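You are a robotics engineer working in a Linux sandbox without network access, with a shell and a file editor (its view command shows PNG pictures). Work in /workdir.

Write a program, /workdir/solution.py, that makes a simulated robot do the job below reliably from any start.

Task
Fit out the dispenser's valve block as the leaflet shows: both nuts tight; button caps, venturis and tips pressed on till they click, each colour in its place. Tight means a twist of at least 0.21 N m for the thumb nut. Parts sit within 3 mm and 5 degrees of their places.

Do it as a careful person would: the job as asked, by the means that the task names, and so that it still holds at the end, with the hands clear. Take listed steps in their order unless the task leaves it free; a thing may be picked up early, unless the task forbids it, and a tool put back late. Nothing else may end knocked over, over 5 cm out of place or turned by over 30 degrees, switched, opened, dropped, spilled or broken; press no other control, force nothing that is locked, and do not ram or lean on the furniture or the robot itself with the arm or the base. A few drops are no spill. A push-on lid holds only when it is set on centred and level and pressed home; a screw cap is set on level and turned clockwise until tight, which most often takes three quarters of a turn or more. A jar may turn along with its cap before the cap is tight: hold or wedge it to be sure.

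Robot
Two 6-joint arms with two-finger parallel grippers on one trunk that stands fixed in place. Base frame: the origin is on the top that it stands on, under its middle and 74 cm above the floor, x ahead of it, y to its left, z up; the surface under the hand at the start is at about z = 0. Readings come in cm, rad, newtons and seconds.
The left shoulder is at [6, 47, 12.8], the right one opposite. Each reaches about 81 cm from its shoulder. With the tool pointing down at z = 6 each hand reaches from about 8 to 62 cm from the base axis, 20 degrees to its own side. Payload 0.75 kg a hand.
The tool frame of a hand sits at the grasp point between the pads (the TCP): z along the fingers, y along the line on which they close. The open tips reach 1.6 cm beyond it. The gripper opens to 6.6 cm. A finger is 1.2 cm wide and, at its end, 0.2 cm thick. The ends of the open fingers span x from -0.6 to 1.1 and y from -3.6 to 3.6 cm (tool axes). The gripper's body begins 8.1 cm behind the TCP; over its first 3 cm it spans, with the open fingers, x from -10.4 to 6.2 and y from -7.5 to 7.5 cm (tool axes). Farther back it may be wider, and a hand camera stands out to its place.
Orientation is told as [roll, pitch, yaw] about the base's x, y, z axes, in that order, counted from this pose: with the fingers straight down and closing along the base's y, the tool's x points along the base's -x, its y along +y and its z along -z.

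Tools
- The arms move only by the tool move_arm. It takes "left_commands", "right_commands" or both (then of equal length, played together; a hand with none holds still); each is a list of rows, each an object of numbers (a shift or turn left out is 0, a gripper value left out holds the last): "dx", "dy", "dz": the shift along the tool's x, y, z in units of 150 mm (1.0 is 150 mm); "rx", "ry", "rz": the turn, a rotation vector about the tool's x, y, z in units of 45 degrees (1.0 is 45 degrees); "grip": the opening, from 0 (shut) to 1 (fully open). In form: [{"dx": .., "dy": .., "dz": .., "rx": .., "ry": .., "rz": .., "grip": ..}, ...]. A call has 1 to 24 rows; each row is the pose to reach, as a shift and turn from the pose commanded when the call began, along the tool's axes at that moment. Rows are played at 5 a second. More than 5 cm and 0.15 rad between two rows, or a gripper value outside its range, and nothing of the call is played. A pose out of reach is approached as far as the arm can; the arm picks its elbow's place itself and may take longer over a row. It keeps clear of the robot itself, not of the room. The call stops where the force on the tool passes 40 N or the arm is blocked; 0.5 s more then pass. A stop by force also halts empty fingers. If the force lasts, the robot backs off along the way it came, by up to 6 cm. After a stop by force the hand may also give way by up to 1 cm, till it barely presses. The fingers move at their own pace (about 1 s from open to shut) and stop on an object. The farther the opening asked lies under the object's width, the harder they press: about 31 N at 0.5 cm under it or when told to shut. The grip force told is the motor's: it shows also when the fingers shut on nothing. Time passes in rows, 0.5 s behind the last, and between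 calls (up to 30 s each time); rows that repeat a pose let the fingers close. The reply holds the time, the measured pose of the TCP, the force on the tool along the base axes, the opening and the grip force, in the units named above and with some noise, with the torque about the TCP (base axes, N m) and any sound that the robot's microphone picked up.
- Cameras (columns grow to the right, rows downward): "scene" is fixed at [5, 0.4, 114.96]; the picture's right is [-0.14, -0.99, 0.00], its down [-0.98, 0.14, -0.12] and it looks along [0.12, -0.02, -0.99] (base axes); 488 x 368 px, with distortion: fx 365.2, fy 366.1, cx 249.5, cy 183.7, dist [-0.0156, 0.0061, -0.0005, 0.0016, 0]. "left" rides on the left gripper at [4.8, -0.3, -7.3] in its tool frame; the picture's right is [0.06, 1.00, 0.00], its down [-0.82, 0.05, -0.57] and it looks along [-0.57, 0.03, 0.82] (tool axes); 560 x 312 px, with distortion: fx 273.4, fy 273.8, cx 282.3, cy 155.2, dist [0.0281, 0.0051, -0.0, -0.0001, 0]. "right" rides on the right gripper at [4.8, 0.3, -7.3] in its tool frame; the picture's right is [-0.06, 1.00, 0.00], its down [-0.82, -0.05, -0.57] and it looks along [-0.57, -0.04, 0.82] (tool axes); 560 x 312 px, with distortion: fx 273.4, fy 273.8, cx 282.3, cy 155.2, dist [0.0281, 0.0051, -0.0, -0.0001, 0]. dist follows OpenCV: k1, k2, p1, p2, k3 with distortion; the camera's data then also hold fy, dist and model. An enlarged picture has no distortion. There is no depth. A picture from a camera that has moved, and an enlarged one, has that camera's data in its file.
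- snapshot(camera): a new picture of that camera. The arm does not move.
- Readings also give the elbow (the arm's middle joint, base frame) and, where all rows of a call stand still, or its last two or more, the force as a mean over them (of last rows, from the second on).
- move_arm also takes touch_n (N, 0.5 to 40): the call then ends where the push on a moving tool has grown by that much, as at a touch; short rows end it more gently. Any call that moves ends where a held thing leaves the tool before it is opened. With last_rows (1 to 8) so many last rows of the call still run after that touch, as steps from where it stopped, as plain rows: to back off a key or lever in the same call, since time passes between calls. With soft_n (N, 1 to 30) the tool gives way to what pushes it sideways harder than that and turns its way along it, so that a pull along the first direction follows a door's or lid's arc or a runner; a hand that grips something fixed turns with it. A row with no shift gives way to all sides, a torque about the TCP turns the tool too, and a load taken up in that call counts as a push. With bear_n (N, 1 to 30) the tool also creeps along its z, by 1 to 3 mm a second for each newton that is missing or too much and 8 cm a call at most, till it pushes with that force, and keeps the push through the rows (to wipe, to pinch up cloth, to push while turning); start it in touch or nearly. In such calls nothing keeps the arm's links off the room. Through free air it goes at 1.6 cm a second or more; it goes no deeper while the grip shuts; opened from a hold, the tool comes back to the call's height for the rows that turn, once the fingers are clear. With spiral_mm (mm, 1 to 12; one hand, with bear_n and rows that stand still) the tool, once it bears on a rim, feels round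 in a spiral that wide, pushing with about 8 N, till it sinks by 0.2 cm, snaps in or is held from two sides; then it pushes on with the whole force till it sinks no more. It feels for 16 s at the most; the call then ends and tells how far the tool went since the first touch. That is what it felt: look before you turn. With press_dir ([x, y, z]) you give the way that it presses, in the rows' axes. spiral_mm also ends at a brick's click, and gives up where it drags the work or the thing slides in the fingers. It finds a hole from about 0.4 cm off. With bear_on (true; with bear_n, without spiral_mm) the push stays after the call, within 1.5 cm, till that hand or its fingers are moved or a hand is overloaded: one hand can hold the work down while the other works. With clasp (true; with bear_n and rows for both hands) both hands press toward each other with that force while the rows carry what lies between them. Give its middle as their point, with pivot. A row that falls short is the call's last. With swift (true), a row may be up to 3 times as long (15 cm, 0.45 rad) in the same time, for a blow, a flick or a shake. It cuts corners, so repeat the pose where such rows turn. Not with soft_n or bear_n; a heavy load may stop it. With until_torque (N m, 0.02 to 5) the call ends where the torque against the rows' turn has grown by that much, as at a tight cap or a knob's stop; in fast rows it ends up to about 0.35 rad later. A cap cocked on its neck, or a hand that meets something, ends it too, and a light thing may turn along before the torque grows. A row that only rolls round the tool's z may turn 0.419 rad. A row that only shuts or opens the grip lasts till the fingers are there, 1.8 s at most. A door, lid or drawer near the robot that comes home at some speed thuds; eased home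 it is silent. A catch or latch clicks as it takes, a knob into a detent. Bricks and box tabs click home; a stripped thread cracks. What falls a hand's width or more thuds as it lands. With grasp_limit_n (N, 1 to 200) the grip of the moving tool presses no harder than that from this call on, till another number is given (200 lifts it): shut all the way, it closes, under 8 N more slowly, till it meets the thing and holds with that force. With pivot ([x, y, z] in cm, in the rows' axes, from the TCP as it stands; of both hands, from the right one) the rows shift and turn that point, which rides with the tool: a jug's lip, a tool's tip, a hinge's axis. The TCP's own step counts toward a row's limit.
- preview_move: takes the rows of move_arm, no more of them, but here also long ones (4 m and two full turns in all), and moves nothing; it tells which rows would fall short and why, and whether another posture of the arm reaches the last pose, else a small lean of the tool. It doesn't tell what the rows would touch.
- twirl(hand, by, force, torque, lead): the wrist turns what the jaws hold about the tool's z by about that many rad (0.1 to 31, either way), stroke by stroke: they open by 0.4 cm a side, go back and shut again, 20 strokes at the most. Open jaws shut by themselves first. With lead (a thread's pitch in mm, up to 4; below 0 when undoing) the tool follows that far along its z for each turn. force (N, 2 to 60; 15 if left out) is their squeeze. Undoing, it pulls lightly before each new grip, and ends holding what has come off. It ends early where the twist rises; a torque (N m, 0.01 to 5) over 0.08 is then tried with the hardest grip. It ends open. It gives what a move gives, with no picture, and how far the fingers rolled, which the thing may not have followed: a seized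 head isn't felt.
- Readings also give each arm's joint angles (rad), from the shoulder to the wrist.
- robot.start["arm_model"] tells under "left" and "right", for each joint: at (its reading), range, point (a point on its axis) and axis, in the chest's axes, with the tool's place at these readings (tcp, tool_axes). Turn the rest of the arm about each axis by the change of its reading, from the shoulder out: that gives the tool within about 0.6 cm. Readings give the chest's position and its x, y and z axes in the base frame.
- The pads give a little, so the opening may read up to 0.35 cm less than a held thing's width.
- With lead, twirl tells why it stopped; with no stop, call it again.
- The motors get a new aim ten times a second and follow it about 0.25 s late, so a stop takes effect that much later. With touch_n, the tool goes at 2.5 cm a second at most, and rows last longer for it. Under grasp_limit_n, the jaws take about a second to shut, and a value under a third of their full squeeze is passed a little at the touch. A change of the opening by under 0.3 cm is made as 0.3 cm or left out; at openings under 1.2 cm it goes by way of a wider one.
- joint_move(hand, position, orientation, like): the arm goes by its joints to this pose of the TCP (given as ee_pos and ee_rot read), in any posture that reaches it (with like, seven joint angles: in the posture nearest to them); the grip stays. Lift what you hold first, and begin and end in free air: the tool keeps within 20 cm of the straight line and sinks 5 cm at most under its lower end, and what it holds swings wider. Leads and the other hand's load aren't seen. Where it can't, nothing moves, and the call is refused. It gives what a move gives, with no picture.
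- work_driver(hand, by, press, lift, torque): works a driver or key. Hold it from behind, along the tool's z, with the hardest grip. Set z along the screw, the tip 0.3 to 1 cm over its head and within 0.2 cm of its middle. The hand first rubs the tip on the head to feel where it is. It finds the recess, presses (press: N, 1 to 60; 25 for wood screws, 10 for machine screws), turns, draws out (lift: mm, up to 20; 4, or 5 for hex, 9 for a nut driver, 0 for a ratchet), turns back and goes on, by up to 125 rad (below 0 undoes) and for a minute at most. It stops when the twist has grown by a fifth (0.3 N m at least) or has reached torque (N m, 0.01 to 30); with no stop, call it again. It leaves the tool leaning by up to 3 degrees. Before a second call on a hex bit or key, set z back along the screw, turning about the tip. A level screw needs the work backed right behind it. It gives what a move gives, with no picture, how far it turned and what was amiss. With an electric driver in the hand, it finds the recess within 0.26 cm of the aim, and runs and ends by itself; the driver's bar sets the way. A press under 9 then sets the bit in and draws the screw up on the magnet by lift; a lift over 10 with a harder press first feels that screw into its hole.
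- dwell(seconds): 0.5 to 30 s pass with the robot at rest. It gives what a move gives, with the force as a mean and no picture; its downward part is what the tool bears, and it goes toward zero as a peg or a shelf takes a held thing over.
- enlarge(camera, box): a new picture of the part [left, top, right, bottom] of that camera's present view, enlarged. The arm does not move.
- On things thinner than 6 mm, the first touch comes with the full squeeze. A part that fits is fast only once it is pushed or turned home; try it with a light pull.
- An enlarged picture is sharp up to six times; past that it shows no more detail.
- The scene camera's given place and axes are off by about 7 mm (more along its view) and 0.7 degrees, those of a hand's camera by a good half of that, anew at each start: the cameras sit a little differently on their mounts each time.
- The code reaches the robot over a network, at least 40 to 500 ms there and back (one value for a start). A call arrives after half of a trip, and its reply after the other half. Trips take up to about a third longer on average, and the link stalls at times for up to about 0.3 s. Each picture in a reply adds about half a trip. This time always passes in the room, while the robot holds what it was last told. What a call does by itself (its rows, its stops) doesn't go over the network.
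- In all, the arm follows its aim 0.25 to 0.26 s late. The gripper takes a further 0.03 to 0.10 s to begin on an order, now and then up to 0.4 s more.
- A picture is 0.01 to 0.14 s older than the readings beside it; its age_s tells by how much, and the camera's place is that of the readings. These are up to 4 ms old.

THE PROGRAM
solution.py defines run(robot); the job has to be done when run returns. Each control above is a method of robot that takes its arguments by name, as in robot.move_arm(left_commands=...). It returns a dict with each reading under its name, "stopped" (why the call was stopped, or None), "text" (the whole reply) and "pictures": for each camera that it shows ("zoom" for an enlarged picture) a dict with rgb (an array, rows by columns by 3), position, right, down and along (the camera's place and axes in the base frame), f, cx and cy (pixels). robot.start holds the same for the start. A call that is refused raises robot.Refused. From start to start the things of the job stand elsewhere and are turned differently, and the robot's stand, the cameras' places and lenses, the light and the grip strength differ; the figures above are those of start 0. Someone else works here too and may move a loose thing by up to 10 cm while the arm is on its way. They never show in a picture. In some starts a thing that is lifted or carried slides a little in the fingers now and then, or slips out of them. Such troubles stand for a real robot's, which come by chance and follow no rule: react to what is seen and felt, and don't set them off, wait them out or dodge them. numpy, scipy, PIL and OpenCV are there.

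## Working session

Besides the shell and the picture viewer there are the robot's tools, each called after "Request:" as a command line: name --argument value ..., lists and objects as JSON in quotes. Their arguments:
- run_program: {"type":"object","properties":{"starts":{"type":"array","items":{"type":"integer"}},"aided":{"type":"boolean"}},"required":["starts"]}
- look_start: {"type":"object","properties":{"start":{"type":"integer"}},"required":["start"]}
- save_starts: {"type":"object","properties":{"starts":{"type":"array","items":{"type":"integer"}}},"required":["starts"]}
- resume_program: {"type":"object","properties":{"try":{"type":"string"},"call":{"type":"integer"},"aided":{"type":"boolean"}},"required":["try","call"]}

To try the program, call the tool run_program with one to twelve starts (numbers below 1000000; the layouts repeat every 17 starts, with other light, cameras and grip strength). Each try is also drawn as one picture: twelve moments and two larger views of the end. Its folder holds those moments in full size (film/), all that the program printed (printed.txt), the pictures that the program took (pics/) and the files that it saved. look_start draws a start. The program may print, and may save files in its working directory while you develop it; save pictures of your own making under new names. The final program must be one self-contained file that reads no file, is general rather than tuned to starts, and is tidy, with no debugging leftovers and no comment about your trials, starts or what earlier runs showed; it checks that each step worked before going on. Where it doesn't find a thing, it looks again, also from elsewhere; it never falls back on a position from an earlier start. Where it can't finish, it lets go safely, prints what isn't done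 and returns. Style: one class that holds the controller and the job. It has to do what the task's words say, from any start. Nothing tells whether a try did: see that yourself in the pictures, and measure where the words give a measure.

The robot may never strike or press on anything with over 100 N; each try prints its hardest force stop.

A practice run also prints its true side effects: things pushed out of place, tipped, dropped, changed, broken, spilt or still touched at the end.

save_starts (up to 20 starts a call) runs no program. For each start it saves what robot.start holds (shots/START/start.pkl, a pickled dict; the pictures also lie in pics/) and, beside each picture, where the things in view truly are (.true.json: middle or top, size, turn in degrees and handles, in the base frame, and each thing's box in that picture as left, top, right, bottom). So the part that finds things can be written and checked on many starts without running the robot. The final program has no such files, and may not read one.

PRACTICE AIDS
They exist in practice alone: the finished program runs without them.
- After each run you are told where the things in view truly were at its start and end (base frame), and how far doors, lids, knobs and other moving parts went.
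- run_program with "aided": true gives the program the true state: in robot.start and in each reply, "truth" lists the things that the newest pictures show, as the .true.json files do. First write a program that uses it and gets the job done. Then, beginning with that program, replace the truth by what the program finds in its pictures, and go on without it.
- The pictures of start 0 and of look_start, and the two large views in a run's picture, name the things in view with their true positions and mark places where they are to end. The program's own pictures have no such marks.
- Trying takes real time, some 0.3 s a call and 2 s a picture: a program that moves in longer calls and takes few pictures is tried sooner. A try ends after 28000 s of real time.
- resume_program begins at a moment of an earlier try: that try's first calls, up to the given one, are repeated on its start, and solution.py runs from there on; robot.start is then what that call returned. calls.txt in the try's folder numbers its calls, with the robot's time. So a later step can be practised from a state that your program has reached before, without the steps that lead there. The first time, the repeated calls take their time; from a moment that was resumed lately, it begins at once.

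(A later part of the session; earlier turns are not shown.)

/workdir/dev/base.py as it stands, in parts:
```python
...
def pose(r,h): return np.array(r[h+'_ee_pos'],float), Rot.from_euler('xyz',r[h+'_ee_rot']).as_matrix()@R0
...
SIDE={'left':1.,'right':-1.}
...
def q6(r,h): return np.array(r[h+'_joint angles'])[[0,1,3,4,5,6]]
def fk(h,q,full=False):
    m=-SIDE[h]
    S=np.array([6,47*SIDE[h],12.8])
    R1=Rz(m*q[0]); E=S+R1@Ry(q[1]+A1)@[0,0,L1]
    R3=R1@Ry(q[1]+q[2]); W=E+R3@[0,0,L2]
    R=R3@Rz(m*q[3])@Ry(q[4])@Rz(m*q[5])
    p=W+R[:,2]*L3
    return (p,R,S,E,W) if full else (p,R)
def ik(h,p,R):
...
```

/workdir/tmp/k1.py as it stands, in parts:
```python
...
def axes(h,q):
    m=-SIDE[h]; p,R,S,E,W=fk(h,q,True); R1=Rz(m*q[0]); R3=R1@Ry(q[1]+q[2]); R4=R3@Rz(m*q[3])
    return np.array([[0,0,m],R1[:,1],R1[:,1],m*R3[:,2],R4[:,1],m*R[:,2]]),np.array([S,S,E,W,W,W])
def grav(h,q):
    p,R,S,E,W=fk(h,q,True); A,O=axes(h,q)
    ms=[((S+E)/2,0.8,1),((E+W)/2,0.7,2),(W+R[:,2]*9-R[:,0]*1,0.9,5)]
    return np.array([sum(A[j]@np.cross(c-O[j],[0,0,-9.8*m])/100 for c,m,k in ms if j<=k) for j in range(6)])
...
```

View /workdir/start0/pics/000_scene.png

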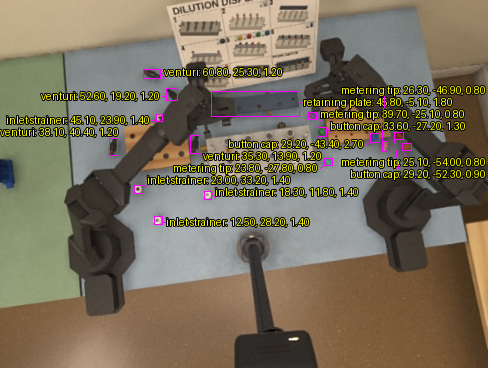

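View /workdir/tmp/a.png

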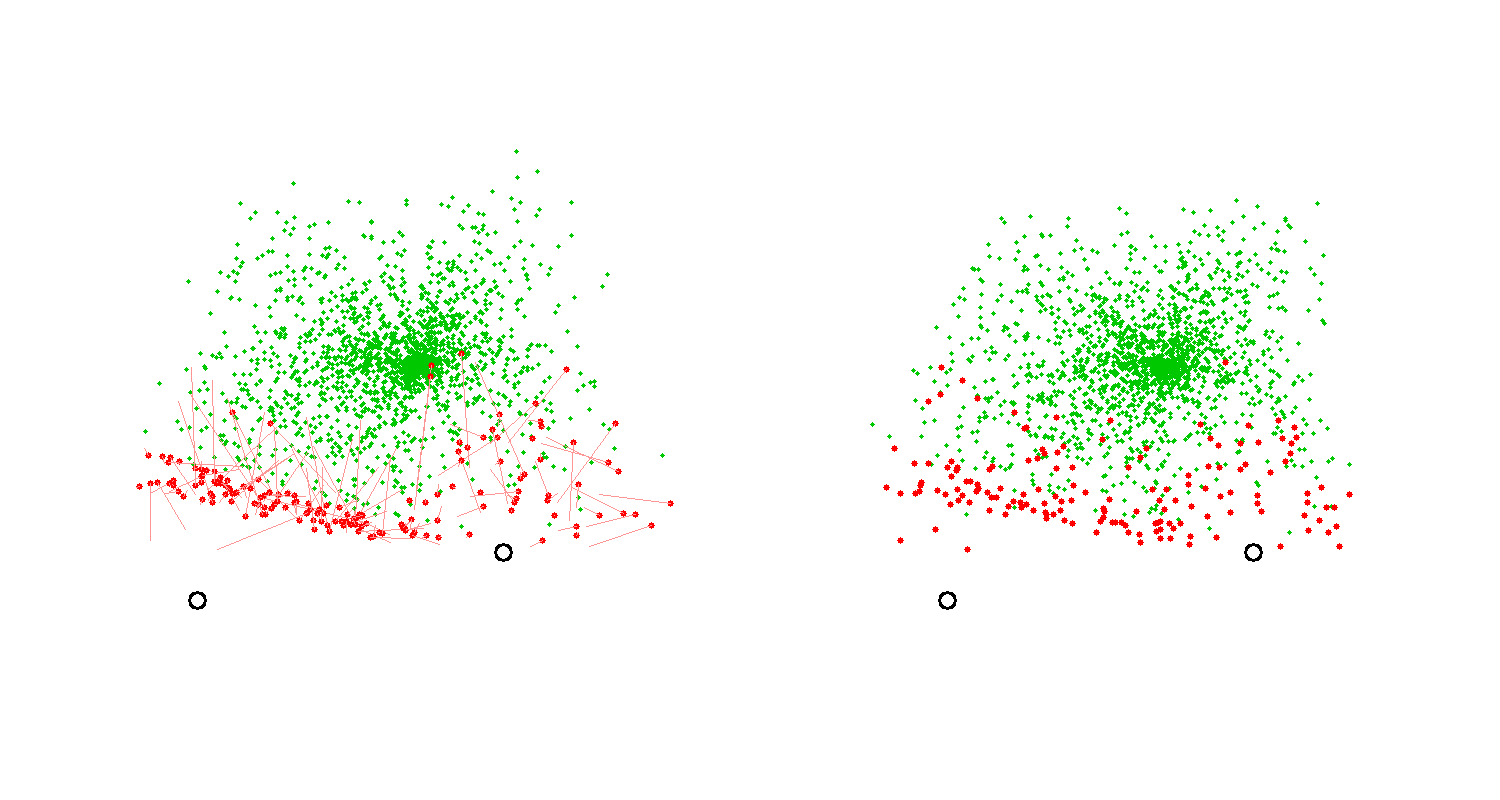

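```bash
cd /workdir; cat > tmp/q.py <<'E'
import sys,json,glob,collections; sys.path.insert(0,'dev')
from base import *
np.set_printoptions(linewidth=200,suppress=True,precision=3)
S=collections.defaultdict(set)
for i in range(17):
    st=pickle.load(open(f'shots/{i}/start.pkl','rb'))
    e=[]
    for h in SIDE:
        p,R=pose(st,h); p1,R1=fk(h,q6(st,h)); e+=[*(p-p1),np.linalg.norm(Rot.from_matrix(R@R1.T).as_rotvec())]
    if i<4: print(i,np.array(e),st['left_joint angles'],st['left_ee_pos'])
    for f in glob.glob(f'shots/{i}/pics/*.true.json'):
        t=json.load(open(f))
        for o in (t if isinstance(t,list) else t.get('things',[])):
            S[o['name']].add(tuple(sorted(o['size'])))
print({k:list(v)[:4] for k,v in S.items()})
print(open(glob.glob('shots/0/pics/*scene.true.json')[0]).read()[:600])
print(st.keys(), st['pictures']['left'].keys())
good,bad=pickle.load(open('tmp/sc.pkl','rb')); good=np.array(good); bad=np.array(bad)
print(np.sort(good[:,0])[-30:]); 
b=bad[bad[:,0]>1.2]; print(np.sort(b[:,0])[:40])
print(good[good[:,0]>1.33][:,:3])
E
python tmp/q.py; cat tmp/f1.py; ls runs/007_start4 runs/007_start5; ls -la --time-style=full-iso runs/007_start4/calls.txt runs/007_start5/calls.txt runs/007_start4/pics runs/007_start5/pics | grep -v json | sed -n '1,8p;50,58p'
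```

```text
0 [-0.041  0.053  0.08   0.002  0.029  0.002  0.035  0.003] [0.942, 0.515, 0.0, 0.759, 0.0, 1.885, 0.937] [34.39, 7.96, 24.84]
1 [-0.072  0.029  0.001  0.001  0.012 -0.054  0.045  0.003] [0.895, 0.232, 0.0, 1.197, 0.0, 1.728, 0.89] [32.28, 14.16, 24.89]
2 [-0.051 -0.003  0.006  0.001 -0.041 -0.037  0.017  0.001] [0.895, 0.237, 0.0, 1.189, 0.0, 1.731, 0.892] [32.38, 14.03, 24.92]
3 [-0.043  0.019  0.037  0.001 -0.018 -0.022  0.009  0.003] [1.087, 0.541, 0.0, 0.712, 0.0, 1.906, 1.082] [28.63, 3.87, 24.87]
{'inlet strainer': [(2.2, 2.3, 2.7)], 'retaining plate': [(0.8, 5.4, 32.4)], 'venturi': [(2.3, 2.3, 5.6)], 'metering tip': [(1.5, 1.5, 3.0)], 'button cap': [(1.8, 2.6, 2.6)], 'thumb nut': [(1.5, 2.8, 2.8)]}
{"time_s": 0.0, "things": [{"name": "inlet strainer", "centre": [12.5, 28.2, 1.4], "size": [2.3, 2.2, 2.7], "yaw": -7.0, "tilt": 0, "foot_top_z": [0.0, 2.7], "box": [154, 216, 162, 224]}, {"name": "inlet strainer", "centre": [45.1, 23.9, 1.4], "size": [2.3, 2.2, 2.7], "yaw": -120.0, "tilt": 0, "foot_top_z": [0.0, 2.7], "box": [156, 114, 162, 121]}, {"name": "inlet strainer", "centre": [18.3, 11.8, 1.4], "size": [2.3, 2.2, 2.7], "yaw": -115.0, "tilt": 0, "foot_top_z": [0.0, 2.7], "box": [204, 191, 211, 199]}, {"name": "inlet strainer", "centre": [23.0, 33.2, 1.4], "size": [2.3, 2.2, 2.7], "yaw"
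dict_keys(['stopped', 'text', 'time', 'left_ee_pos', 'left_ee_rot', 'left_contact_force', 'left_moment', 'left_width', 'left_gripper_force', 'left_joint angles', 'left_elbow', 'right_ee_pos', 'right_ee_rot', 'right_contact_force', 'right_moment', 'right_width', 'right_gripper_force', 'right_joint angles', 'right_elbow', 'chest position', 'chest axes', 'pictures', 'arm_model']) dict_keys(['position', 'right', 'down', 'along', 'f', 'cx', 'cy', 'fy', 'dist', 'model', 'age_s', 'rgb'])
[1.322 1.322 1.323 1.324 1.324 1.327 1.327 1.329 1.331 1.333 1.333 1.333 1.334 1.335 1.335 1.335 1.336 1.336 1.337 1.337 1.337 1.338 1.338 1.339 1.341 1.342 1.345 1.345 1.351 1.351]
[1.291 1.335 1.345 1.348 1.348 1.349 1.352 1.353 1.353 1.353 1.354 1.354 1.355 1.356 1.356 1.359 1.36  1.361 1.361 1.362 1.366 1.366 1.366 1.367 1.368 1.369 1.37  1.37  1.371 1.371 1.372 1.374 1.374
 1.375 1.377 1.377 1.378 1.379 1.379 1.382]
[[ 1.334  0.674  1.159]
 [ 1.337  0.711  1.086]
 [ 1.337  0.319  1.388]
 [ 1.339  0.034  1.828]
 [ 1.333  0.514  1.19 ]
 [ 1.333  0.348  1.589]
 [ 1.345 -0.193  2.198]
 [ 1.342 -0.061  2.189]
 [ 1.345  0.493  1.271]
 [ 1.333  0.324  1.512]
 [ 1.351 -0.464  2.306]
 [ 1.336  0.179  2.238]
 [ 1.338  0.182  1.815]
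 [ 1.335  0.534  1.599]
 [ 1.335 -0.264  2.392]
 [ 1.331  0.129  1.858]
 [ 1.335 -0.454  2.4  ]
 [ 1.341  0.751  0.895]
 [ 1.336 -0.15   2.25 ]
 [ 1.351 -0.198  2.038]
 [ 1.338  0.164  1.942]
 [ 1.337  0.416  1.19 ]]
import sys; sys.path.insert(0,'dev')
from vis0 import *
from scipy.optimize import least_squares
np.set_printoptions(linewidth=200,suppress=True,precision=3)
D=pickle.load(open('runs/008_start4/F.pkl','rb'))
print([d[0] for d in D])
r=D[0][1]; p,R=pose(r,'right'); cp,cR=cam(D[0][2][0]); M0=R.T@cR; m0=R.T@(cp-p); print(M0,m0)
M=M0@rv(np.radians([0,.6,.17])); m=np.array([4.75,.3,-7.3])+[-.25,0,-.4]
def rayt(k,j,u,v):
    c=D[k][2][j]; u=(u-840*j+.5)/1.5-.5; v=(v-234*k+.5)/1.5-.5
    return M@np.array([(u-c['cx'])/c['f'],(v-c['cy'])/c['f'],1])
def tri(obs,s):
    A=[];b=[]
    for k,j,u,v in obs:
        d=rayt(k,j,u,v); d/=np.linalg.norm(d); P=np.eye(3)-np.outer(d,d); A.append(P); b.append(P@(m-[0,s*D[k][0]/2,0]))
    return np.linalg.lstsq(np.vstack(A),np.concatenate(b),rcond=None)[0]
def line(obs,s,zs):
    def res(x):
        a,b=np.r_[x[:2],zs[0]],np.r_[x[2:],zs[1]]; out=[]
        for k,j,u,v in obs:
            o=m-[0,s*D[k][0]/2,0]; n=np.cross(a-o,b-o); d=rayt(k,j,u,v); out.append(n@d/np.linalg.norm(n)*400)
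        return out
    x=least_squares(res,[0,0,1,0]); return x.x,x.fun
print('B',tri([(0,1,906,209),(2,1,1116,663)],-1),tri([(0,1,1611,162),(2,1,1394,645)],1))
print('A',tri([(0,1,893,209),(2,1,1103,663)],-1),tri([(0,1,1624,163),(2,1,1407,644)],1))
print('C',tri([(0,1,931,301),(2,1,1131,755)],-1),tri([(0,1,1597,261),(2,1,1392,740)],1))
print('apex',tri([(0,0,253,205),(2,0,349,667)],-1),tri([(0,0,590,186),(2,0,493,655)],1))
print('far inner',line([(0,0,288,180),(0,0,192,467),(2,0,367,642),(2,0,309,935),(4,0,403,1400)],-1,(1.6,-4)),line([(0,0,554,162),(0,0,695,467),(2,0,473,631),(2,0,540,935),(4,0,459,1400)],1,(1.6,-4)))
print('near outer',line([(0,0,274,143),(0,0,0,224),(2,0,357,605),(2,0,137,687),(4,0,414,1069),(4,0,248,1146)],-1,(1.6,-4)),line([(0,0,567,124),(0,0,839,172),(2,0,480,598),(2,0,688,658),(4,0,422,1069),(4,0,578,1128)],1,(1.6,-4)))
print('near inner',line([(0,0,279,144),(0,0,90,238),(2,0,362,606),(2,0,255,694),(4,0,416,1080),(4,0,375,1157)],-1,(1.6,-4)))
print('base',tri([(2,0,188,688),(4,0,328,1147)],-1),tri([(2,0,630,661),(4,0,467,1139)],1))
for uv in [(120,1147),(50,1276)]:
    d=rayt(4,0,*uv); print(m+d*(-4.4-m[2])/d[2])
runs/007_start4:
D.pkl
calls.txt
film
film.png
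pics
printed.txt
solution.py

runs/007_start5:
D.pkl
calls.txt
film
film.png
pics
printed.txt
solution.py
-rw-r--r-- 1 agent agent  4711 1970-01-01 00:00:00.000000000 +0000 runs/007_start4/calls.txt
-rw-r--r-- 1 agent agent  4705 1970-01-01 00:00:00.000000000 +0000 runs/007_start5/calls.txt

runs/007_start4/pics:
total 27348
drwxr-xr-x 2 agent agent  12288 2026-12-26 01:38:34.922625340 +0000 .
drwxr-xr-x 4 agent agent   4096 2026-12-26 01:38:43.145083696 +0000 ..
-rw-r--r-- 1 agent agent 225165 1970-01-01 00:00:00.000000000 +0000 000_left.png
-rw-r--r-- 1 agent agent 217336 1970-01-01 00:00:00.000000000 +0000 096_zoom.png
-rw-r--r-- 1 agent agent 238690 1970-01-01 00:00:00.000000000 +0000 100_zoom.png
-rw-r--r-- 1 agent agent 216440 1970-01-01 00:00:00.000000000 +0000 101_zoom.png
-rw-r--r-- 1 agent agent 236597 1970-01-01 00:00:00.000000000 +0000 104_zoom.png
-rw-r--r-- 1 agent agent 225796 1970-01-01 00:00:00.000000000 +0000 105_zoom.png
-rw-r--r-- 1 agent agent 232090 1970-01-01 00:00:00.000000000 +0000 109_zoom.png
-rw-r--r-- 1 agent agent 215174 1970-01-01 00:00:00.000000000 +0000 110_zoom.png
-rw-r--r-- 1 agent agent 233747 1970-01-01 00:00:00.000000000 +0000 114_zoom.png
-rw-r--r-- 1 agent agent 221077 1970-01-01 00:00:00.000000000 +0000 115_zoom.png
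```

```bash
cd /workdir; df -h . | tail -1; cat > tmp/q.py <<'E'
import sys; sys.path.insert(0,'dev')
from vis0 import *
exec(open('tmp/k1.py').read().split('for st,B0')[0])
np.set_printoptions(linewidth=200,suppress=True,precision=2)
L=pickle.load(open('runs/010_start7/L.pkl','rb'))
for h,q0,log in L:
    Q=np.array([min(ik(h,*P),key=lambda a:abs(a-q0).max()) for qs,t,P,qj,f in log])
    print(h,'lattice',np.abs(np.exp(2j*np.pi*Q/(2*np.pi/4096)).mean(0)), 'qj-ik',(np.array([l[3] for l in log])-Q).std(0)*1e3)
for st in (4,5):
    pl,D=pickle.load(open(f'runs/007_start{st}/D.pkl','rb'))
    d=D[0]; print([type(x) for x in d], d[1], d[4][0]['position'], d[4][0]['right'],d[3]['right_ee_rot'])
    for hh in SIDE:
        X=[];Y=[];Gs=[]
        for d in D:
            h,r=d[0],d[3]
            if h!=hh: continue
            q=min(ik(h,*pose(r,h)),key=lambda a:abs(a-q6(r,h)).max()); qc=min(ik(h,np.array(d[1]),d[2]),key=lambda a:abs(a-q).max())
            A,O=axes(h,q); p=pose(r,h)[0]
            tau=np.cross(A,(p-O)/100)@r[h+'_contact_force']+A@r[h+'_moment']
            X.append(tau); Y.append((q-qc)*1e3); Gs.append(grav(h,q))
        X,Y,Gs=map(np.array,(X,Y,Gs))
        for j in range(6):
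            A=np.c_[X[:,j],Gs[:,j]]; c=np.linalg.lstsq(A,Y[:,j],rcond=None)[0]
            print(st,hh,j,'C,Cg',c,'res',(A@c-Y[:,j]).std().round(2),'tau',X[:,j][:8],'dq',Y[:8,j])
E
python tmp/q.py; head -c 1500 runs/007_start4/solution.py; head -12 runs/007_start4/calls.txt
```

```text
/dev/vda        252G  1.7G   80G   2% /
right lattice [0.13 0.1  0.04 0.1  0.09 0.13] qj-ik [0.66 0.88 1.08 0.98 1.2  1.02]
right lattice [0.14 0.08 0.02 0.07 0.15 0.05] qj-ik [1.01 0.78 0.77 2.47 1.17 2.75]
left lattice [0.07 0.1  0.15 0.09 0.06 0.11] qj-ik [0.69 0.72 1.   0.82 0.91 0.88]
[<class 'str'>, <class 'numpy.ndarray'>, <class 'numpy.ndarray'>, <class 'dict'>, <class 'list'>] [ 32.37 -13.69  14.94] [ 28.16 -15.8   21.97] [-0.45  0.89 -0.01] [-0.007, 0.011, 0.53]
4 left 0 C,Cg [-1.58  0.  ] res 2.43 tau [ 0.15 -0.67  0.    0.39 -0.03  0.14 -0.35 -0.17] dq [ 1.06  1.63 -0.69 -2.81  1.93 -1.22 -3.16  0.83]
4 left 1 C,Cg [-19.92   3.17] res 8.03 tau [ 1.07  0.13  0.46  0.12 -0.05  0.79  0.34 -0.56] dq [ 7.38 39.44  9.67 35.5  35.54 10.09 18.68 37.41]
4 left 2 C,Cg [3.84 2.04] res 5.23 tau [ 1.59 -1.29  0.99 -1.53 -1.36  1.48  0.7  -1.83] dq [14.75 -3.62 11.24  2.18 -0.16 10.29 -4.49 -6.42]
4 left 3 C,Cg [ 4.6  16.16] res 2.37 tau [ 0.08 -0.09  0.04  0.12 -0.07 -0.02 -0.05  0.04] dq [-0.97 -1.61 -0.55  4.2  -1.77 -4.51  3.03 -3.36]
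4 left 4 C,Cg [-0.62 12.22] res 4.19 tau [ 1.48 -1.25  0.94 -1.55 -1.33  1.24  0.65 -1.18] dq [-0.93  8.03 -1.68  0.07 -4.36  7.58  9.81 10.36]
4 left 5 C,Cg [56.97 75.95] res 4.27 tau [-0.04 -0.01 -0.02  0.01  0.    0.01 -0.01  0.01] dq [-5.09 -0.31 -4.3   3.03  5.82  4.03 -3.    6.4 ]
4 right 0 C,Cg [1.62 0.  ] res 2.74 tau [ 0.15 -0.07  0.09  0.12 -0.18 -0.1   0.09 -0.27] dq [-0.52 -2.19  1.36  0.31  4.69 -1.81  1.92  2.16]
4 right 1 C,Cg [4.5 2.2] res 11.15 tau [-0.28  0.14 -0.11 -0.01  0.29  0.19  0.06 -0.01] dq [ 6.63 27.5  26.79  5.38 25.28  4.6  28.22  3.43]
4 right 2 C,Cg [5.78 2.07] res 3.14 tau [-0.11 -1.   -1.09  0.86 -0.8   1.13 -1.3   1.01] dq [-0.18  2.76  0.62 14.35  1.12 14.07  1.91 19.24]
4 right 3 C,Cg [ 4.25 12.5 ] res 2.89 tau [ 0.02  0.    0.1   0.11 -0.15  0.08  0.02 -0.06] dq [-2.58 -1.71  4.62  1.33 -4.57  1.42 -1.86 -0.22]
4 right 4 C,Cg [-1.25  9.34] res 3.21 tau [ 0.11 -0.74 -0.72  0.65 -0.74  0.78 -1.07  0.93] dq [ 6.34  3.59 -1.63 -3.03  1.24  1.27 -1.12 -1.88]
4 right 5 C,Cg [22.1  78.86] res 5.59 tau [-0.02  0.   -0.04 -0.02 -0.01 -0.02 -0.01  0.01] dq [ 7.75  0.78 -7.87 -3.56  6.47 -3.65 -8.55  8.53]
[<class 'str'>, <class 'numpy.ndarray'>, <class 'numpy.ndarray'>, <class 'dict'>, <class 'list'>] [31.43  0.75 14.94] [26.94 -1.57 21.54] [-0.46  0.89 -0.01] [-0.011, 0.023, 0.538]
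5 left 0 C,Cg [1.54 0.  ] res 3.01 tau [-0.22  0.09  0.29  0.04 -0.07  0.47  0.16  0.9 ] dq [ 0.18 -1.87  3.69  3.32 -2.23 -2.81  1.32  3.73]
5 left 1 C,Cg [-4.82  2.61] res 11.87 tau [ 0.23 -0.61  0.23 -0.09 -0.54  0.36 -0.29  0.33] dq [ 7.06 11.42 28.   22.72 10.59 26.7  27.56  6.36]
5 left 2 C,Cg [5.06 2.3 ] res 3.0 tau [ 1.21 -0.45 -1.17 -1.25 -0.46 -1.04 -1.54  1.21] dq [12.74  6.79  3.45  4.7  11.03  3.82 -0.19 13.71]
5 left 3 C,Cg [ 1.59 18.89] res 2.42 tau [-0.07 -0.05  0.14  0.15  0.02  0.14  0.02  0.13] dq [-0.22  1.74 -2.89 -2.34  1.41  2.53  1.13 -4.99]
5 left 4 C,Cg [-0.51  4.99] res 3.18 tau [ 0.95 -0.1  -0.91 -0.8  -0.23 -0.9  -0.98  0.8 ] dq [ 2.67  0.27 -0.77 -2.18 -2.65 -0.39 -1.32  2.26]
5 left 5 C,Cg [76.77 96.27] res 4.81 tau [-0.    0.01  0.03  0.02  0.02  0.03  0.01  0.04] dq [ 5.73 -4.22  3.69  2.52 -2.41  1.06  4.2  11.3 ]
5 right 0 C,Cg [-1.56  0.  ] res 1.64 tau [-0.04  0.47  0.26 -0.5  -0.1   0.97 -0.22 -0.27] dq [ 2.3   0.58  1.82  1.77 -0.05 -2.67 -0.8   2.62]
5 right 1 C,Cg [-12.22   2.76] res 12.69 tau [ 0.06 -0.7  -0.42  0.41  0.22 -0.37 -0.2  -0.02] dq [ 6.63 38.73 33.81 26.43 12.08 34.55  7.47 32.73]
5 right 2 C,Cg [4.74 2.06] res 3.52 tau [ 1.16 -1.89 -1.5  -0.82  0.65 -1.7   0.29 -1.46] dq [13.82  1.97  3.17  0.3   4.16  3.13 13.96  5.04]
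5 right 3 C,Cg [ 2.22 14.06] res 2.68 tau [-0.02  0.19  0.13  0.09 -0.01  0.17 -0.15  0.12] dq [ 2.55 -6.42 -1.02 -5.43  3.2   5.3  -3.56 -2.74]
5 right 4 C,Cg [-1.64  8.03] res 3.49 tau [ 1.28 -1.47 -1.16 -0.72  0.86 -1.42  0.44 -1.29] dq [ 4.91  2.47 -3.75  5.04  5.14 -0.07 -2.66  1.43]
5 right 5 C,Cg [  0.18 382.22] res 4.26 tau [ 0.04 -0.01  0.03 -0.02 -0.05 -0.02  0.02  0.02] dq [ 2.28  2.15 -5.17  5.51 -0.54 -5.69  4.66  6.95]
import sys,os
sys.path.insert(0,'/workdir/dev')
from base import *
def run(robot):
    pl=[t for t in robot.start['truth'] if 'plate' in t['name']][0]
    c=np.array(pl['centre'],float); a=np.radians(pl['yaw']+90)
    B=c+Rz(a)@[-15,2,2.5]
    rng=np.random.default_rng(1)
    D=[]
    robot.joint_move(hand='left',position=[25,38,25],orientation=[0,0,0])
    for h in ['right','left']:
        n=0
        while n<30:
            R=Rz(rng.uniform(-1.6,1.6)-SIDE[h]*0.5)@Ry(-abs(rng.normal()*0.4)*(n%2))@Rx(rng.normal()*0.15*(n%2))@R0
            t=B+[rng.uniform(-4,4),rng.uniform(-10,10),0]
            d=R@np.array([-0.35,0,0.94]); 
            p=t-d*rng.uniform(14,26)-R@[4.75,0,-7.3]
            if p[2]<13 or p[0]>c[0]-6 or p[0]<12 or not [q for q in ik(h,p,R) if q[4]>0.2]: continue
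            q=ik(h,p,R)[0]
            try: robot.joint_move(hand=h,position=list(p),orientation=eul(R),like=[q[0],q[1],0,q[2],q[3],q[4],q[5]])
            except robot.Refused as e:
                continue
            n+=1
            r=robot.dwell(seconds=1)
            r={k:v for k,v in r.items() if k!='truth'}
            D.append((h,p,R,r,[robot.enlarge(camera=h,box=b)['pictures']['zoom'] for b in ([0,0,560,312],[140,0,420,156])]))
        robot.joint_move(hand=h,position=[25,38*SIDE[h],25],orientation=[0,0,0])
    pickle.dump((pl,D),open('D.pkl','wb'))
1 2.4 s joint_move
2 3.7 s joint_move
3 5.4 s dwell
4 5.6 s enlarge
5 5.8 s enlarge
6 7.4 s joint_move
7 9.0 s dwell
8 9.1 s enlarge
9 9.3 s enlarge
10 11.4 s joint_move
11 13.0 s dwell
12 13.1 s enlarge
```

```bash
cd /workdir
mkdir -p dev/parts; cat > dev/parts/00_head.py <<'E'
"""Fits out the dispenser's valve block: strainers, plate, nuts, caps, venturis, tips.

Lengths are in cm, angles in rad, poses are 4 x 4 matrices in the base frame.  A round
part's frame has its origin in the middle of the end that goes down and z along its axis.
"""
import itertools
from types import SimpleNamespace

import cv2
import numpy as np
from scipy.optimize import least_squares
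from scipy.spatial.transform import Rotation

# The arms.
SIDE = {'left': 1.0, 'right': -1.0}
SHOULDER = {hand: np.array([6.0, 47.0 * side, 12.8]) for hand, side in SIDE.items()}
UPPER_ARM, ELBOW_SET, FOREARM, HAND = np.hypot(6, 30), np.arctan2(6, 30), 30.0, 19.97
JOINT_LOW = np.array([-1.29, -1.0, 0.42, -2.9, 0.3, -2.95])
JOINT_HIGH = np.array([1.29, 1.17, 2.75, 2.9, 2.12, 2.95])
FINGERS_DOWN = np.diag([-1.0, 1.0, -1.0])
OPEN = 6.6
SAG = np.array([0, 2.6, 2.06, 12, 7.5, 0]) * 1e-3
FRICTION = np.array([2.5, 0, 5, 2, 2.5, 3.5]) * 1e-3
LOAD_FRICTION = np.array([0, 1.9, 0, 0, 0, 0]) * 1e-3
PICTURE = (560, 312)

# The valve block: origin on its top under the middle of the stems, x to the rear.
COLUMNS = (9.9, 3.3, -3.3, -9.9)
BLOCK_HEIGHT = 4.0
BLOCK_BODY = ((-8.58, -16.42, -BLOCK_HEIGHT), (4.89, 16.42, 0.0))
SOCKETS = {'tip': (-6.92, 0.79, 0.42, 1.08), 'venturi': (-3.62, 1.235, 0.84, 1.55),
           'strainer': (2.685, 1.29, 0.92, 1.54)}
STEM = [(0.83, 0), (0.83, 1.62), (0.55, 1.62), (0.55, 3.82), (0.41, 3.82), (0.41, 4.56),
        (0.29, 4.71)]
STUDS = ((1.3, 14.63), (1.3, -14.63))
STUD = [(0.91, 0), (0.91, 2.85), (0.33, 2.85), (0.33, 5.04)]


E
cat > dev/parts/10_geom.py <<'E'
def pose(place=(0, 0, 0), turn=(0, 0, 0)):
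    """Poses from places and rotation vectors (either may be a stack)."""
    place, turn = np.broadcast_arrays(np.asarray(place, float), np.asarray(turn, float))
    out = np.zeros(place.shape[:-1] + (4, 4))
    turns = Rotation.from_rotvec(np.array(turn).reshape(-1, 3)).as_matrix()
    out[..., :3, :3] = turns.reshape(place.shape + (3,))
    out[..., :3, 3] = place
    out[..., 3, 3] = 1
    return out


def spin(axis, angle):
    """Poses that turn about the x (0), y (1) or z (2) axis."""
    angle = np.asarray(angle, float)
    out = np.zeros(angle.shape + (4, 4)) + np.eye(4)
    i, j = (axis + 1) % 3, (axis + 2) % 3
    out[..., i, i] = out[..., j, j] = np.cos(angle)
    out[..., j, i] = np.sin(angle)
    out[..., i, j] = -np.sin(angle)
    return out


def inverse(frame):
    return np.linalg.inv(frame)


def twist(frame):
    """A pose as six numbers: its place and its rotation vector."""
    turn = Rotation.from_matrix(frame[..., :3, :3]).as_rotvec()
    return np.concatenate([frame[..., :3, 3], turn], -1)


def apply(frame, points):
    return np.asarray(points) @ np.swapaxes(frame[..., :3, :3], -1, -2) + frame[..., None, :3, 3]


def lifted(frame, height):
    return pose((0, 0, height)) @ frame


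def norm(vectors):
    return np.linalg.norm(vectors, axis=-1)


def links(hand, joints):
    """The frames of the six joints and of the tool."""
    q, mirror = np.moveaxis(np.asarray(joints), -1, 0), -SIDE[hand]
    steps = (pose(SHOULDER[hand]) @ spin(2, mirror * q[0]), spin(1, q[1] + ELBOW_SET),
             pose((0, 0, UPPER_ARM)) @ spin(1, q[2] - ELBOW_SET),
             pose((0, 0, FOREARM)) @ spin(2, mirror * q[3]), spin(1, q[4]),
             spin(2, mirror * q[5]), pose((0, 0, HAND)))
    return list(itertools.accumulate(steps, np.matmul))


def forward(hand, joints):
    return links(hand, joints)[-1]


def backward(hand, tool):
    """Joint angles for tool poses, elbow up and wrist bent down; a far pose stretches the arm."""
    mirror = -SIDE[hand]
    wrist = tool[..., :3, 3] - HAND * tool[..., :3, 2] - SHOULDER[hand]
    waist = np.arctan2(wrist[..., 1], wrist[..., 0])
    cosine = (norm(wrist) ** 2 - UPPER_ARM ** 2 - FOREARM ** 2) / (2 * UPPER_ARM * FOREARM)
    bend = np.arccos(np.clip(cosine, -1, 1))
    lean = (np.arctan2(norm(wrist[..., :2]), wrist[..., 2])
            - np.arctan2(FOREARM * np.sin(bend), UPPER_ARM + FOREARM * np.cos(bend)))
    rest = spin(1, -lean - bend) @ spin(2, -waist) @ tool
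    return np.stack([mirror * waist, lean - ELBOW_SET, bend + ELBOW_SET,
                     mirror * np.arctan2(rest[..., 1, 2], rest[..., 0, 2]),
                     np.arccos(np.clip(rest[..., 2, 2], -1, 1)),
                     mirror * np.arctan2(rest[..., 2, 1], -rest[..., 2, 0])], -1)


def torques(hand, joints, point, force, reach=6):
    """Joint torques (N m) of a force (N) at a point that the first `reach` joints carry."""
    frames, out = links(hand, joints), np.zeros(np.shape(joints))
    for k in range(reach):
        axis = frames[k][..., :3, 1] if k in (1, 2, 4) else -SIDE[hand] * frames[k][..., :3, 2]
        out[..., k] = (axis * np.cross(point - frames[k][..., :3, 3], force)).sum(-1) / 100
    return out


def weight(hand, joints):
    """Joint torques of the arm's own weight."""
    frames = links(hand, joints)
    masses = ((1, (0, 0, 15), 7.8), (2, (0, 0, 15), 6.9), (5, (-1, 0, 9), 8.8))
    return sum(torques(hand, joints, (frames[k] @ pose(at))[..., :3, 3], (0, 0, -load), k + 1)
               for k, at, load in masses)


def solid(frame, half, rounding=0.0):
    """An obstacle: a box about a frame, its upright edges rounded (fully: a cylinder)."""
    return SimpleNamespace(frame=frame, half=np.array(half, float), rounding=rounding)


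def gaps(points, solids):
    """The distance from each point to the nearest of the solids."""
    out = np.full(points.shape[:-1], np.inf)
    for body in solids:
        over = np.abs((points - body.frame[:3, 3]) @ body.frame[:3, :3]) - body.half
        side = over[..., :2] + body.rounding
        side = norm(np.maximum(side, 0)) + np.minimum(side.max(-1), 0) - body.rounding
        top = over[..., 2]
        gap = np.hypot(np.maximum(side, 0), np.maximum(top, 0))
        out = np.minimum(out, gap + np.minimum(np.maximum(side, top), 0))
    return out


def finger(width, side, depths):
    """Corners of a finger's cross sections at these tool z."""
    stations = (-4.8, -4.0, 1.63)
    back = np.interp(depths, stations, (-2.6, -1.7, -0.14))
    front = np.interp(depths, stations, (2.6, 2.0, 0.83))
    inner = side * (width / 2 + np.interp(depths, stations, (0.4, 0.38, 0.0)))
    outer = side * (width / 2 + np.interp(depths, stations, (2.6, 2.35, 0.15)))
    corners = ((back, inner), (front, inner), (back, outer), (front, outer),
               ((back + front) / 2, outer))
    return np.vstack([np.c_[x, y, depths] for x, y in corners])


def hand_points(width):
    """Points on the hand in the tool frame, and the extra room that each of them needs."""
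    depths = np.array([1.63, 0.8, 0.0, -0.9, -1.9, -2.9, -3.9, -4.8])
    body = [(x, y, -6.2) for x in (-2.2, 2.2) for y in np.linspace(-7.5, 7.5, 9)]
    rim = ((3.8, -6.4), (5.3, -6.7), (6.2, -7.7), (6.2, -10), (-4, -8.1), (-6, -8.1), (-7.7, -8.3),
           (-9, -9.6), (-10.4, -11), (-9, -14), (4, -14), (-4, -19), (4, -19))
    body += [(x, y, z) for x, z in rim for y in (-2.3, 0, 2.3)]
    points = np.vstack([finger(width, 1, depths), finger(width, -1, depths), body])
    return points, np.interp(points[:, 2], (-7, 1.63), (0.5, 0))


def shape(lathes=(), boxes=(), rings=()):
    """Something to be seen: turned profiles (x, y, [(radius, z), ...]), boxes (low, high) and
    further circles (x, y, radius, z)."""
    rings, walls, lines = list(rings), [], []
    for x, y, profile in lathes:
        rings += [(x, y, *step) for step in profile]
        walls += [(x, y, *a, *b) for a, b in zip(profile, profile[1:]) if b[1] > a[1]]
    for low, high in boxes:
        corners = list(itertools.product(*zip(low, high)))
        lines += [(a, b) for a, b in itertools.combinations(corners, 2)
                  if np.count_nonzero(np.subtract(a, b)) == 1]
    return SimpleNamespace(rings=np.reshape(rings, (-1, 4)), walls=np.reshape(walls, (-1, 6)),
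                           lines=np.array(lines, float), boxes=np.array(boxes, float))


def outline(form, eye, step):
    """Points and directions of the edges and outlines of a shape, as seen from the eye."""
    lines = list(form.lines)
    for x, y, r0, z0, r1, z1 in form.walls:
        view = eye - (x, y, z0)
        cosine = (r0 + (r1 - r0) / (z1 - z0) * view[2]) / max(norm(view[:2]), 1e-6)
        for sign in (1, -1) if abs(cosine) < 0.97 else ():
            angle = np.arctan2(view[1], view[0]) + sign * np.arccos(cosine)
            lines.append(np.array([(x + r * np.cos(angle), y + r * np.sin(angle), z)
                                   for r, z in ((r0, z0), (r1, z1))]))
    points, ways = [], []
    for a, b in lines:
        count = int(np.clip(norm(b - a) / step, 1, 50))
        points.append(a + (np.arange(count)[:, None] + 0.5) / count * (b - a))
        ways.append(np.tile((b - a) / norm(b - a), (count, 1)))
    for x, y, r, z in form.rings:
        angle = np.linspace(0, 2 * np.pi, max(int(2 * np.pi * r / step), 8), endpoint=False)
        points.append(np.stack([x + r * np.cos(angle), y + r * np.sin(angle), z + 0 * angle], 1))
        ways.append(np.stack([-np.sin(angle), np.cos(angle), 0 * angle], 1))
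    return np.vstack(points), np.vstack(ways)


def hidden(form, points, eye, skin=0.03):
    """Which points the shape hides from the eye (all in the shape's frame)."""
    ray = eye - points
    ray[np.abs(ray) < 1e-9] = 1e-9
    x, y, r0, z0, r1, z1 = form.walls.T[:, :, None]
    ends = (z0 + skin / 3 - points[:, 2]) / ray[:, 2], (z1 - skin / 3 - points[:, 2]) / ray[:, 2]
    near, far = np.maximum(np.minimum(*ends), 0), np.minimum(np.maximum(*ends), 1)
    slope = (r1 - r0) / (z1 - z0)
    radius, growth = r0 - skin + slope * (points[:, 2] - z0), slope * ray[:, 2]
    dx, dy = points[:, 0] - x, points[:, 1] - y
    a = ray[:, 0] ** 2 + ray[:, 1] ** 2 - growth ** 2
    b = dx * ray[:, 0] + dy * ray[:, 1] - radius * growth
    c = dx ** 2 + dy ** 2 - radius ** 2
    nearest = np.clip(-b / np.where(np.abs(a) < 1e-9, 1e-9, a), near, far)
    depth = np.minimum.reduce([(a * t + 2 * b) * t + c for t in (near, far, nearest)])
    out = ((near < far) & (depth < 0)).any(0)
    for low, high in form.boxes:
        ends = (low + skin - points) / ray, (high - skin - points) / ray
        out |= np.maximum(np.minimum(*ends).max(1), 0) < np.minimum(np.maximum(*ends).min(1), 1)
    return out


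def project(shot, points):
    """Pixels of points of the base frame."""
    local = apply(inverse(shot.camera), points)
    return local[:, :2] / np.maximum(local[:, 2:], 0.5) * shot.f + shot.centre


def on_level(shot, pixels, height):
    """Where the rays through these pixels meet a level plane."""
    flat = (np.asarray(pixels, float) - shot.centre) / shot.f
    rays = np.concatenate([flat, np.ones_like(flat[..., :1])], -1) @ shot.camera[:3, :3].T
    eye = shot.camera[:3, 3]
    return eye + rays * (height - eye[2]) / np.minimum(rays[..., 2:], -0.05)


BLOCK = shape(
    [(x, y, [(r, 0), (r, top)]) for x, r, _, top in SOCKETS.values() for y in COLUMNS]
    + [(0, y, STEM) for y in COLUMNS] + [(x, y, STUD) for x, y in STUDS], [BLOCK_BODY],
    [(x, y, bore, top) for x, _, bore, top in SOCKETS.values() for y in COLUMNS])


E
cat > dev/parts/20_motion.py <<'E'
class Fitter:
    """The controller and the job."""

    def __init__(self, robot):
        self.robot = robot
        self.reply = robot.start
        self.offset = {hand: np.zeros(6) for hand in SIDE}
        self.mount = {hand: self.given_mount(hand) for hand in SIDE}
        self.aim = {hand: None for hand in SIDE}
        self.bias = {hand: np.zeros(6) for hand in SIDE}
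        self.opening = {hand: OPEN for hand in SIDE}
        self.held = {hand: None for hand in SIDE}
        self.block = None
        self.sightings = []
        self.fixtures = [solid(pose(), (6, 6, 120), 6)]
        self.parts = []

    # ---------------------------------------------------------------- readings

    def call(self, name, **arguments):
        self.reply = getattr(self.robot, name)(**arguments)
        return self.reply

    def read_pose(self, hand):
        frame = pose(self.reply[hand + '_ee_pos'])
        turn = Rotation.from_euler('xyz', self.reply[hand + '_ee_rot'])
        frame[:3, :3] = turn.as_matrix() @ FINGERS_DOWN
        return frame

    def given_mount(self, hand):
        picture = self.reply['pictures'][hand]
        axes = np.transpose([picture[axis] for axis in ('right', 'down', 'along')])
        camera = pose(picture['position'], Rotation.from_matrix(axes).as_rotvec())
        return inverse(self.read_pose(hand)) @ camera

    def joints(self, hand):
        """The true joint angles."""
        return backward(hand, self.read_pose(hand)) + self.offset[hand]

    def tool(self, hand):
        """The true pose of the tool."""
        return forward(hand, self.joints(hand))

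    def width(self, hand):
        return self.reply[hand + '_width']

    # ---------------------------------------------------------------- room to move

    def obstacles(self, without=None):
        return list(self.fixtures)

    def room(self, tools, width, solids, load=None):
        """For each tool pose, the least gap between the hand with its load and anything else."""
        points, extra = hand_points(width)
        if load is not None:
            points, extra = np.vstack([points, load]), np.r_[extra, np.zeros(len(load))]
        points = apply(tools, points)
        low, high = points.reshape(-1, 3).min(0), points.reshape(-1, 3).max(0)
        near = [body for body in solids
                if norm(np.clip(body.frame[:3, 3], low, high) - body.frame[:3, 3])
                < norm(body.half) + 4]
        return (np.minimum(gaps(points, near), points[..., 2]) - extra).min(-1)

    def strain(self, hand, tools):
        """How awkward each tool pose is for the arm: infinite where it can't be taken."""
        joints = backward(hand, tools)
        spare = np.minimum(joints - JOINT_LOW, JOINT_HIGH - joints)
        cost = 4 * (np.maximum(0.25 - spare, 0) ** 2).sum(-1)
        near = np.minimum.reduce([norm((tools @ pose(at))[..., :2, 3] - SHOULDER[hand][:2])
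                                  for at in ((0, 0, 0), (-9, 0, -11), (5, 0, -8), (0, 0, -20))])
        return np.where((spare.min(-1) > 0) & (near > 15), cost, np.inf)

    # ---------------------------------------------------------------- moving

    def anchor(self, hand):
        """Command the arm to where it is, so that its commanded pose is known."""
        joints = self.joints(hand) - self.offset[hand]
        joints = joints - SAG * weight(hand, joints)
        aim = forward(hand, joints)
        turn = Rotation.from_matrix(aim[:3, :3] @ FINGERS_DOWN).as_euler('xyz')
        self.call('joint_move', hand=hand, position=aim[:3, 3].tolist(), orientation=turn.tolist(),
                  like=np.insert(joints, 2, 0).tolist())
        self.aim[hand] = aim

    def play(self, hand, commands):
        """Send joint commands as rows; False if the arm was stopped."""
        aims = forward(hand, commands)
        for first in range(0, len(aims), 20):
            batch = aims[first:first + 20]
            steps = twist(inverse(self.aim[hand]) @ batch) / ([15] * 3 + [np.pi / 4] * 3)
            rows = [dict(zip(('dx', 'dy', 'dz', 'rx', 'ry', 'rz'), step)) for step in steps.tolist()]
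            self.call('move_arm', **{hand + '_commands': rows})
            self.aim[hand] = batch[-1]
            if self.reply['stopped']:
                return False
        return True

    def follow(self, hand, path, exact=True):
        """Run through true joint angles, one set a row, leading the joints by their sag and
        friction; at the end the lead for the friction is taken back, so that they don't creep."""
        path = np.array(path)
        load = weight(hand, path)
        rest = path - self.offset[hand] - SAG * load + self.bias[hand]
        way = np.diff(path, axis=0, prepend=[self.joints(hand)])
        for k in range(1, len(way)):
            way[k] = np.where(np.abs(way[k]) < 5e-4, way[k] + way[k - 1], way[k])
        lead = rest + np.clip(way / 1e-3, -1, 1) * (FRICTION + LOAD_FRICTION * np.abs(load))
        return self.play(hand, np.vstack([lead] + [lead[-1]] * 2 * exact + [rest[-1]]))

    def timed(self, hand, corners, pace=1.0):
        """Rows along straight lines between joint angles, easing in and out."""
        fine = np.vstack([np.linspace(a, b, 25)[:-1] for a, b in zip(corners, corners[1:])]
                         + [corners[-1]])
        tools = forward(hand, fine)
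        steps = twist(inverse(tools[:-1]) @ tools[1:])
        need = np.maximum(norm(steps[:, :3]) / 3.4, norm(steps[:, 3:]) / 0.115) / pace
        done = np.r_[0, np.cumsum(need + 1e-9)]
        count = int(np.ceil(done[-1] + 1))
        speed = np.minimum(np.minimum(np.arange(count), np.arange(count)[::-1]) + 0.5, 1)
        marks = np.cumsum(speed) / speed.sum() * done[-1]
        return np.stack([np.interp(marks, done, column) for column in fine.T], 1)

    def raised(self, hand, joints, height):
        """The same tool pose, lifted till its lowest point is that high, as far as the arm can."""
        tool = forward(hand, joints)
        lowest = apply(tool, self.carried(hand, hand_points(OPEN)[0]))[:, 2].min()
        tool = lifted(tool, max(height - lowest, 0))
        for _ in range(30):
            out = backward(hand, tool)
            if out[2] > min(joints[2], 0.6) - 1e-6:
                break
            inward = (SHOULDER[hand] - tool[:3, 3] + HAND * tool[:3, 2]) * (1, 1, 0)
            tool = pose(0.3 * inward / norm(inward)) @ tool
        return np.clip(out, np.minimum(JOINT_LOW, joints), np.maximum(JOINT_HIGH, joints))

    def carried(self, hand, points=np.zeros((0, 3))):
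        return points

    def route(self, hand, goal):
        """The lowest of a few ways up, across and down that keeps clear of everything."""
        start, solids, best = self.joints(hand), self.obstacles(), (-np.inf, None)
        load = self.carried(hand)
        for height in (0, 5, 8, 11, 13, 16, 20, 25):
            corners = [start, self.raised(hand, start, height), self.raised(hand, goal, height), goal]
            room = [self.room(forward(hand, np.linspace(a, b, count)), self.opening[hand], solids, load)
                    for a, b, count in zip(corners, corners[1:], (6, 50, 6))]
            close = norm(corners[1] - corners[2]) < 0.15
            wanted = min(room[0][0], room[2][-1], 2.0) - 0.1 if close else 2.0
            spare = min(room[1].min() - wanted, room[0].min() - min(room[0][0], 2.0) + 0.3,
                        room[2].min() - min(room[2][-1], 2.0) + 0.3)
            if spare > best[0]:
                best = spare, corners
            if spare >= 0:
                break
        return best[1]

    def travel(self, hand, tool, exact=False):
        """Go to a tool pose through free air."""
        if self.aim[hand] is None:
            self.anchor(hand)
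        return self.follow(hand, self.timed(hand, self.route(hand, backward(hand, tool))), exact)

    def park(self, hand):
        self.travel(hand, pose((27, 46 * SIDE[hand], 22), (0, np.pi, 0)))

    def vantage(self, hand, point, distance, slant=0.0, bearing=None):
        """A tool pose from which the camera sees the point past the fingertips, looking down
        at about that slant, and from that bearing if one is given."""
        lean, heading, roll = (grid.ravel() for grid in np.meshgrid(
            np.radians(np.arange(0, 51, 10)), np.radians(np.arange(0, 360, 30)),
            np.radians(np.arange(0, 360, 15))))
        tools = spin(2, heading) @ spin(1, np.pi + lean) @ spin(2, roll)
        rays = (tools @ self.mount[hand])[:, :3, :3] @ (0, -0.17, 0.985)
        tools[:, :3, 3] = point - distance * rays - (tools @ self.mount[hand])[:, :3, 3]
        cost = (self.strain(hand, tools) + 6 * (np.arccos(-rays[:, 2].clip(-1, 1)) - slant) ** 2
                + 0.1 * norm(backward(hand, tools) - self.joints(hand)))
        if bearing is not None:
            cost += 3 * norm(rays[:, :2] - np.sin(slant) * np.array([np.cos(bearing), np.sin(bearing)]))
        order = np.argsort(cost)[:np.isfinite(cost).sum()]
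        for first in range(0, len(order), 100):
            batch = tools[order[first:first + 100]]
            clear = self.room(batch, self.opening[hand], self.obstacles(), self.carried(hand)) > 2.2
            if clear.any():
                return batch[clear][0]
        return None

E
cat > dev/parts/30_see.py <<'E'
    # ---------------------------------------------------------------- seeing

    def shoot(self, hand, box=(0, 0) + PICTURE):
        """An undistorted picture, with the camera's true pose and the pixels the fingers leave free."""
        picture = self.call('enlarge', camera=hand, box=[float(v) for v in box])['pictures']['zoom']
        shot = SimpleNamespace(hand=hand, rgb=picture['rgb'], f=picture['f'], tool=self.tool(hand),
                               centre=np.array([picture['cx'], picture['cy']]),
                               reading=self.joints(hand) - self.offset[hand], width=self.width(hand))
        shot.camera = shot.tool @ self.mount[hand]
        return shot

E
cat > dev/parts/90_tail.py <<'E'

def run(robot):
    Fitter(robot).work()
E
cat > dev/build.py <<'E'
import glob
open('/workdir/dev/sol.py','w').write(''.join(open(f).read() for f in sorted(glob.glob('/workdir/dev/parts/*.py'))))
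E
python dev/build.py
cat > solution.py <<'E'
import sys,pickle,time
sys.path.insert(0,'/workdir/dev')
from sol import *
class D(Fitter):
    log=[]
    def play(s,hand,c):
        q0=s.joints(hand)-s.offset[hand]; t0=s.reply['time']
        ok=Fitter.play(s,hand,c); s.log.append((hand,np.array(c),q0,s.joints(hand)-s.offset[hand],t0,s.reply['time']))
        if not ok or 'short' in s.reply['text']: print(s.reply['text'])
        return ok
def run(robot):
    t0=time.time(); s=D(robot); S=[]
    s.fixtures.append(solid(pose((30,0,0)),(40,70,12)))
    s.park('left')
    for h,pt in (('right',(27,-4,4)),('right',(20,-8,4)),('left',(27,4,4)),('left',(50,0,10))):
        if h=='left' and len(S)==2: s.park('right')
        T=s.vantage(h,np.array(pt,float),30,0 if pt[0]<40 else 0.9,None if pt[0]<40 else 0); s.travel(h,T,True); S.append(s.shoot(h))
        print(np.round(twist(inverse(T)@s.tool(h)),3),s.reply['time'])
    S.append(s.shoot(h,(140,0,420,156)))
    pickle.dump((S,s.log),open('S.pkl','wb')); print(time.time()-t0)
E
python - <<'E'
import sys; sys.path.insert(0,'/workdir/dev')
import sol,base,numpy as np
q=np.array([.5,.2,1.2,.4,1.3,-2.]);
for h in sol.SIDE:
    T=sol.forward(h,q); print(np.abs(T[:3,3]-base.fk(h,q)[0]).max(),np.abs(T[:3,:3]-base.fk(h,q)[1]).max(),np.abs(sol.backward(h,T)-q).max(),sol.weight(h,q))
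print(sol.pose((0,0,0),(0,np.pi,0)).round(2))
E
```

```text
7.105427357601002e-15 2.498001805406602e-16 1.3877787807814457e-16 [ 0.          6.22300444  3.91123791 -0.36924442  0.29164125 -0.04658643]
7.105427357601002e-15 2.498001805406602e-16 1.3877787807814457e-16 [ 0.          6.22300444  3.91123791 -0.36924442  0.29164125 -0.04658643]
[[-1.  0.  0.  0.]
 [ 0.  1.  0.  0.]
 [-0.  0. -1.  0.]
 [ 0.  0.  0.  1.]]
```

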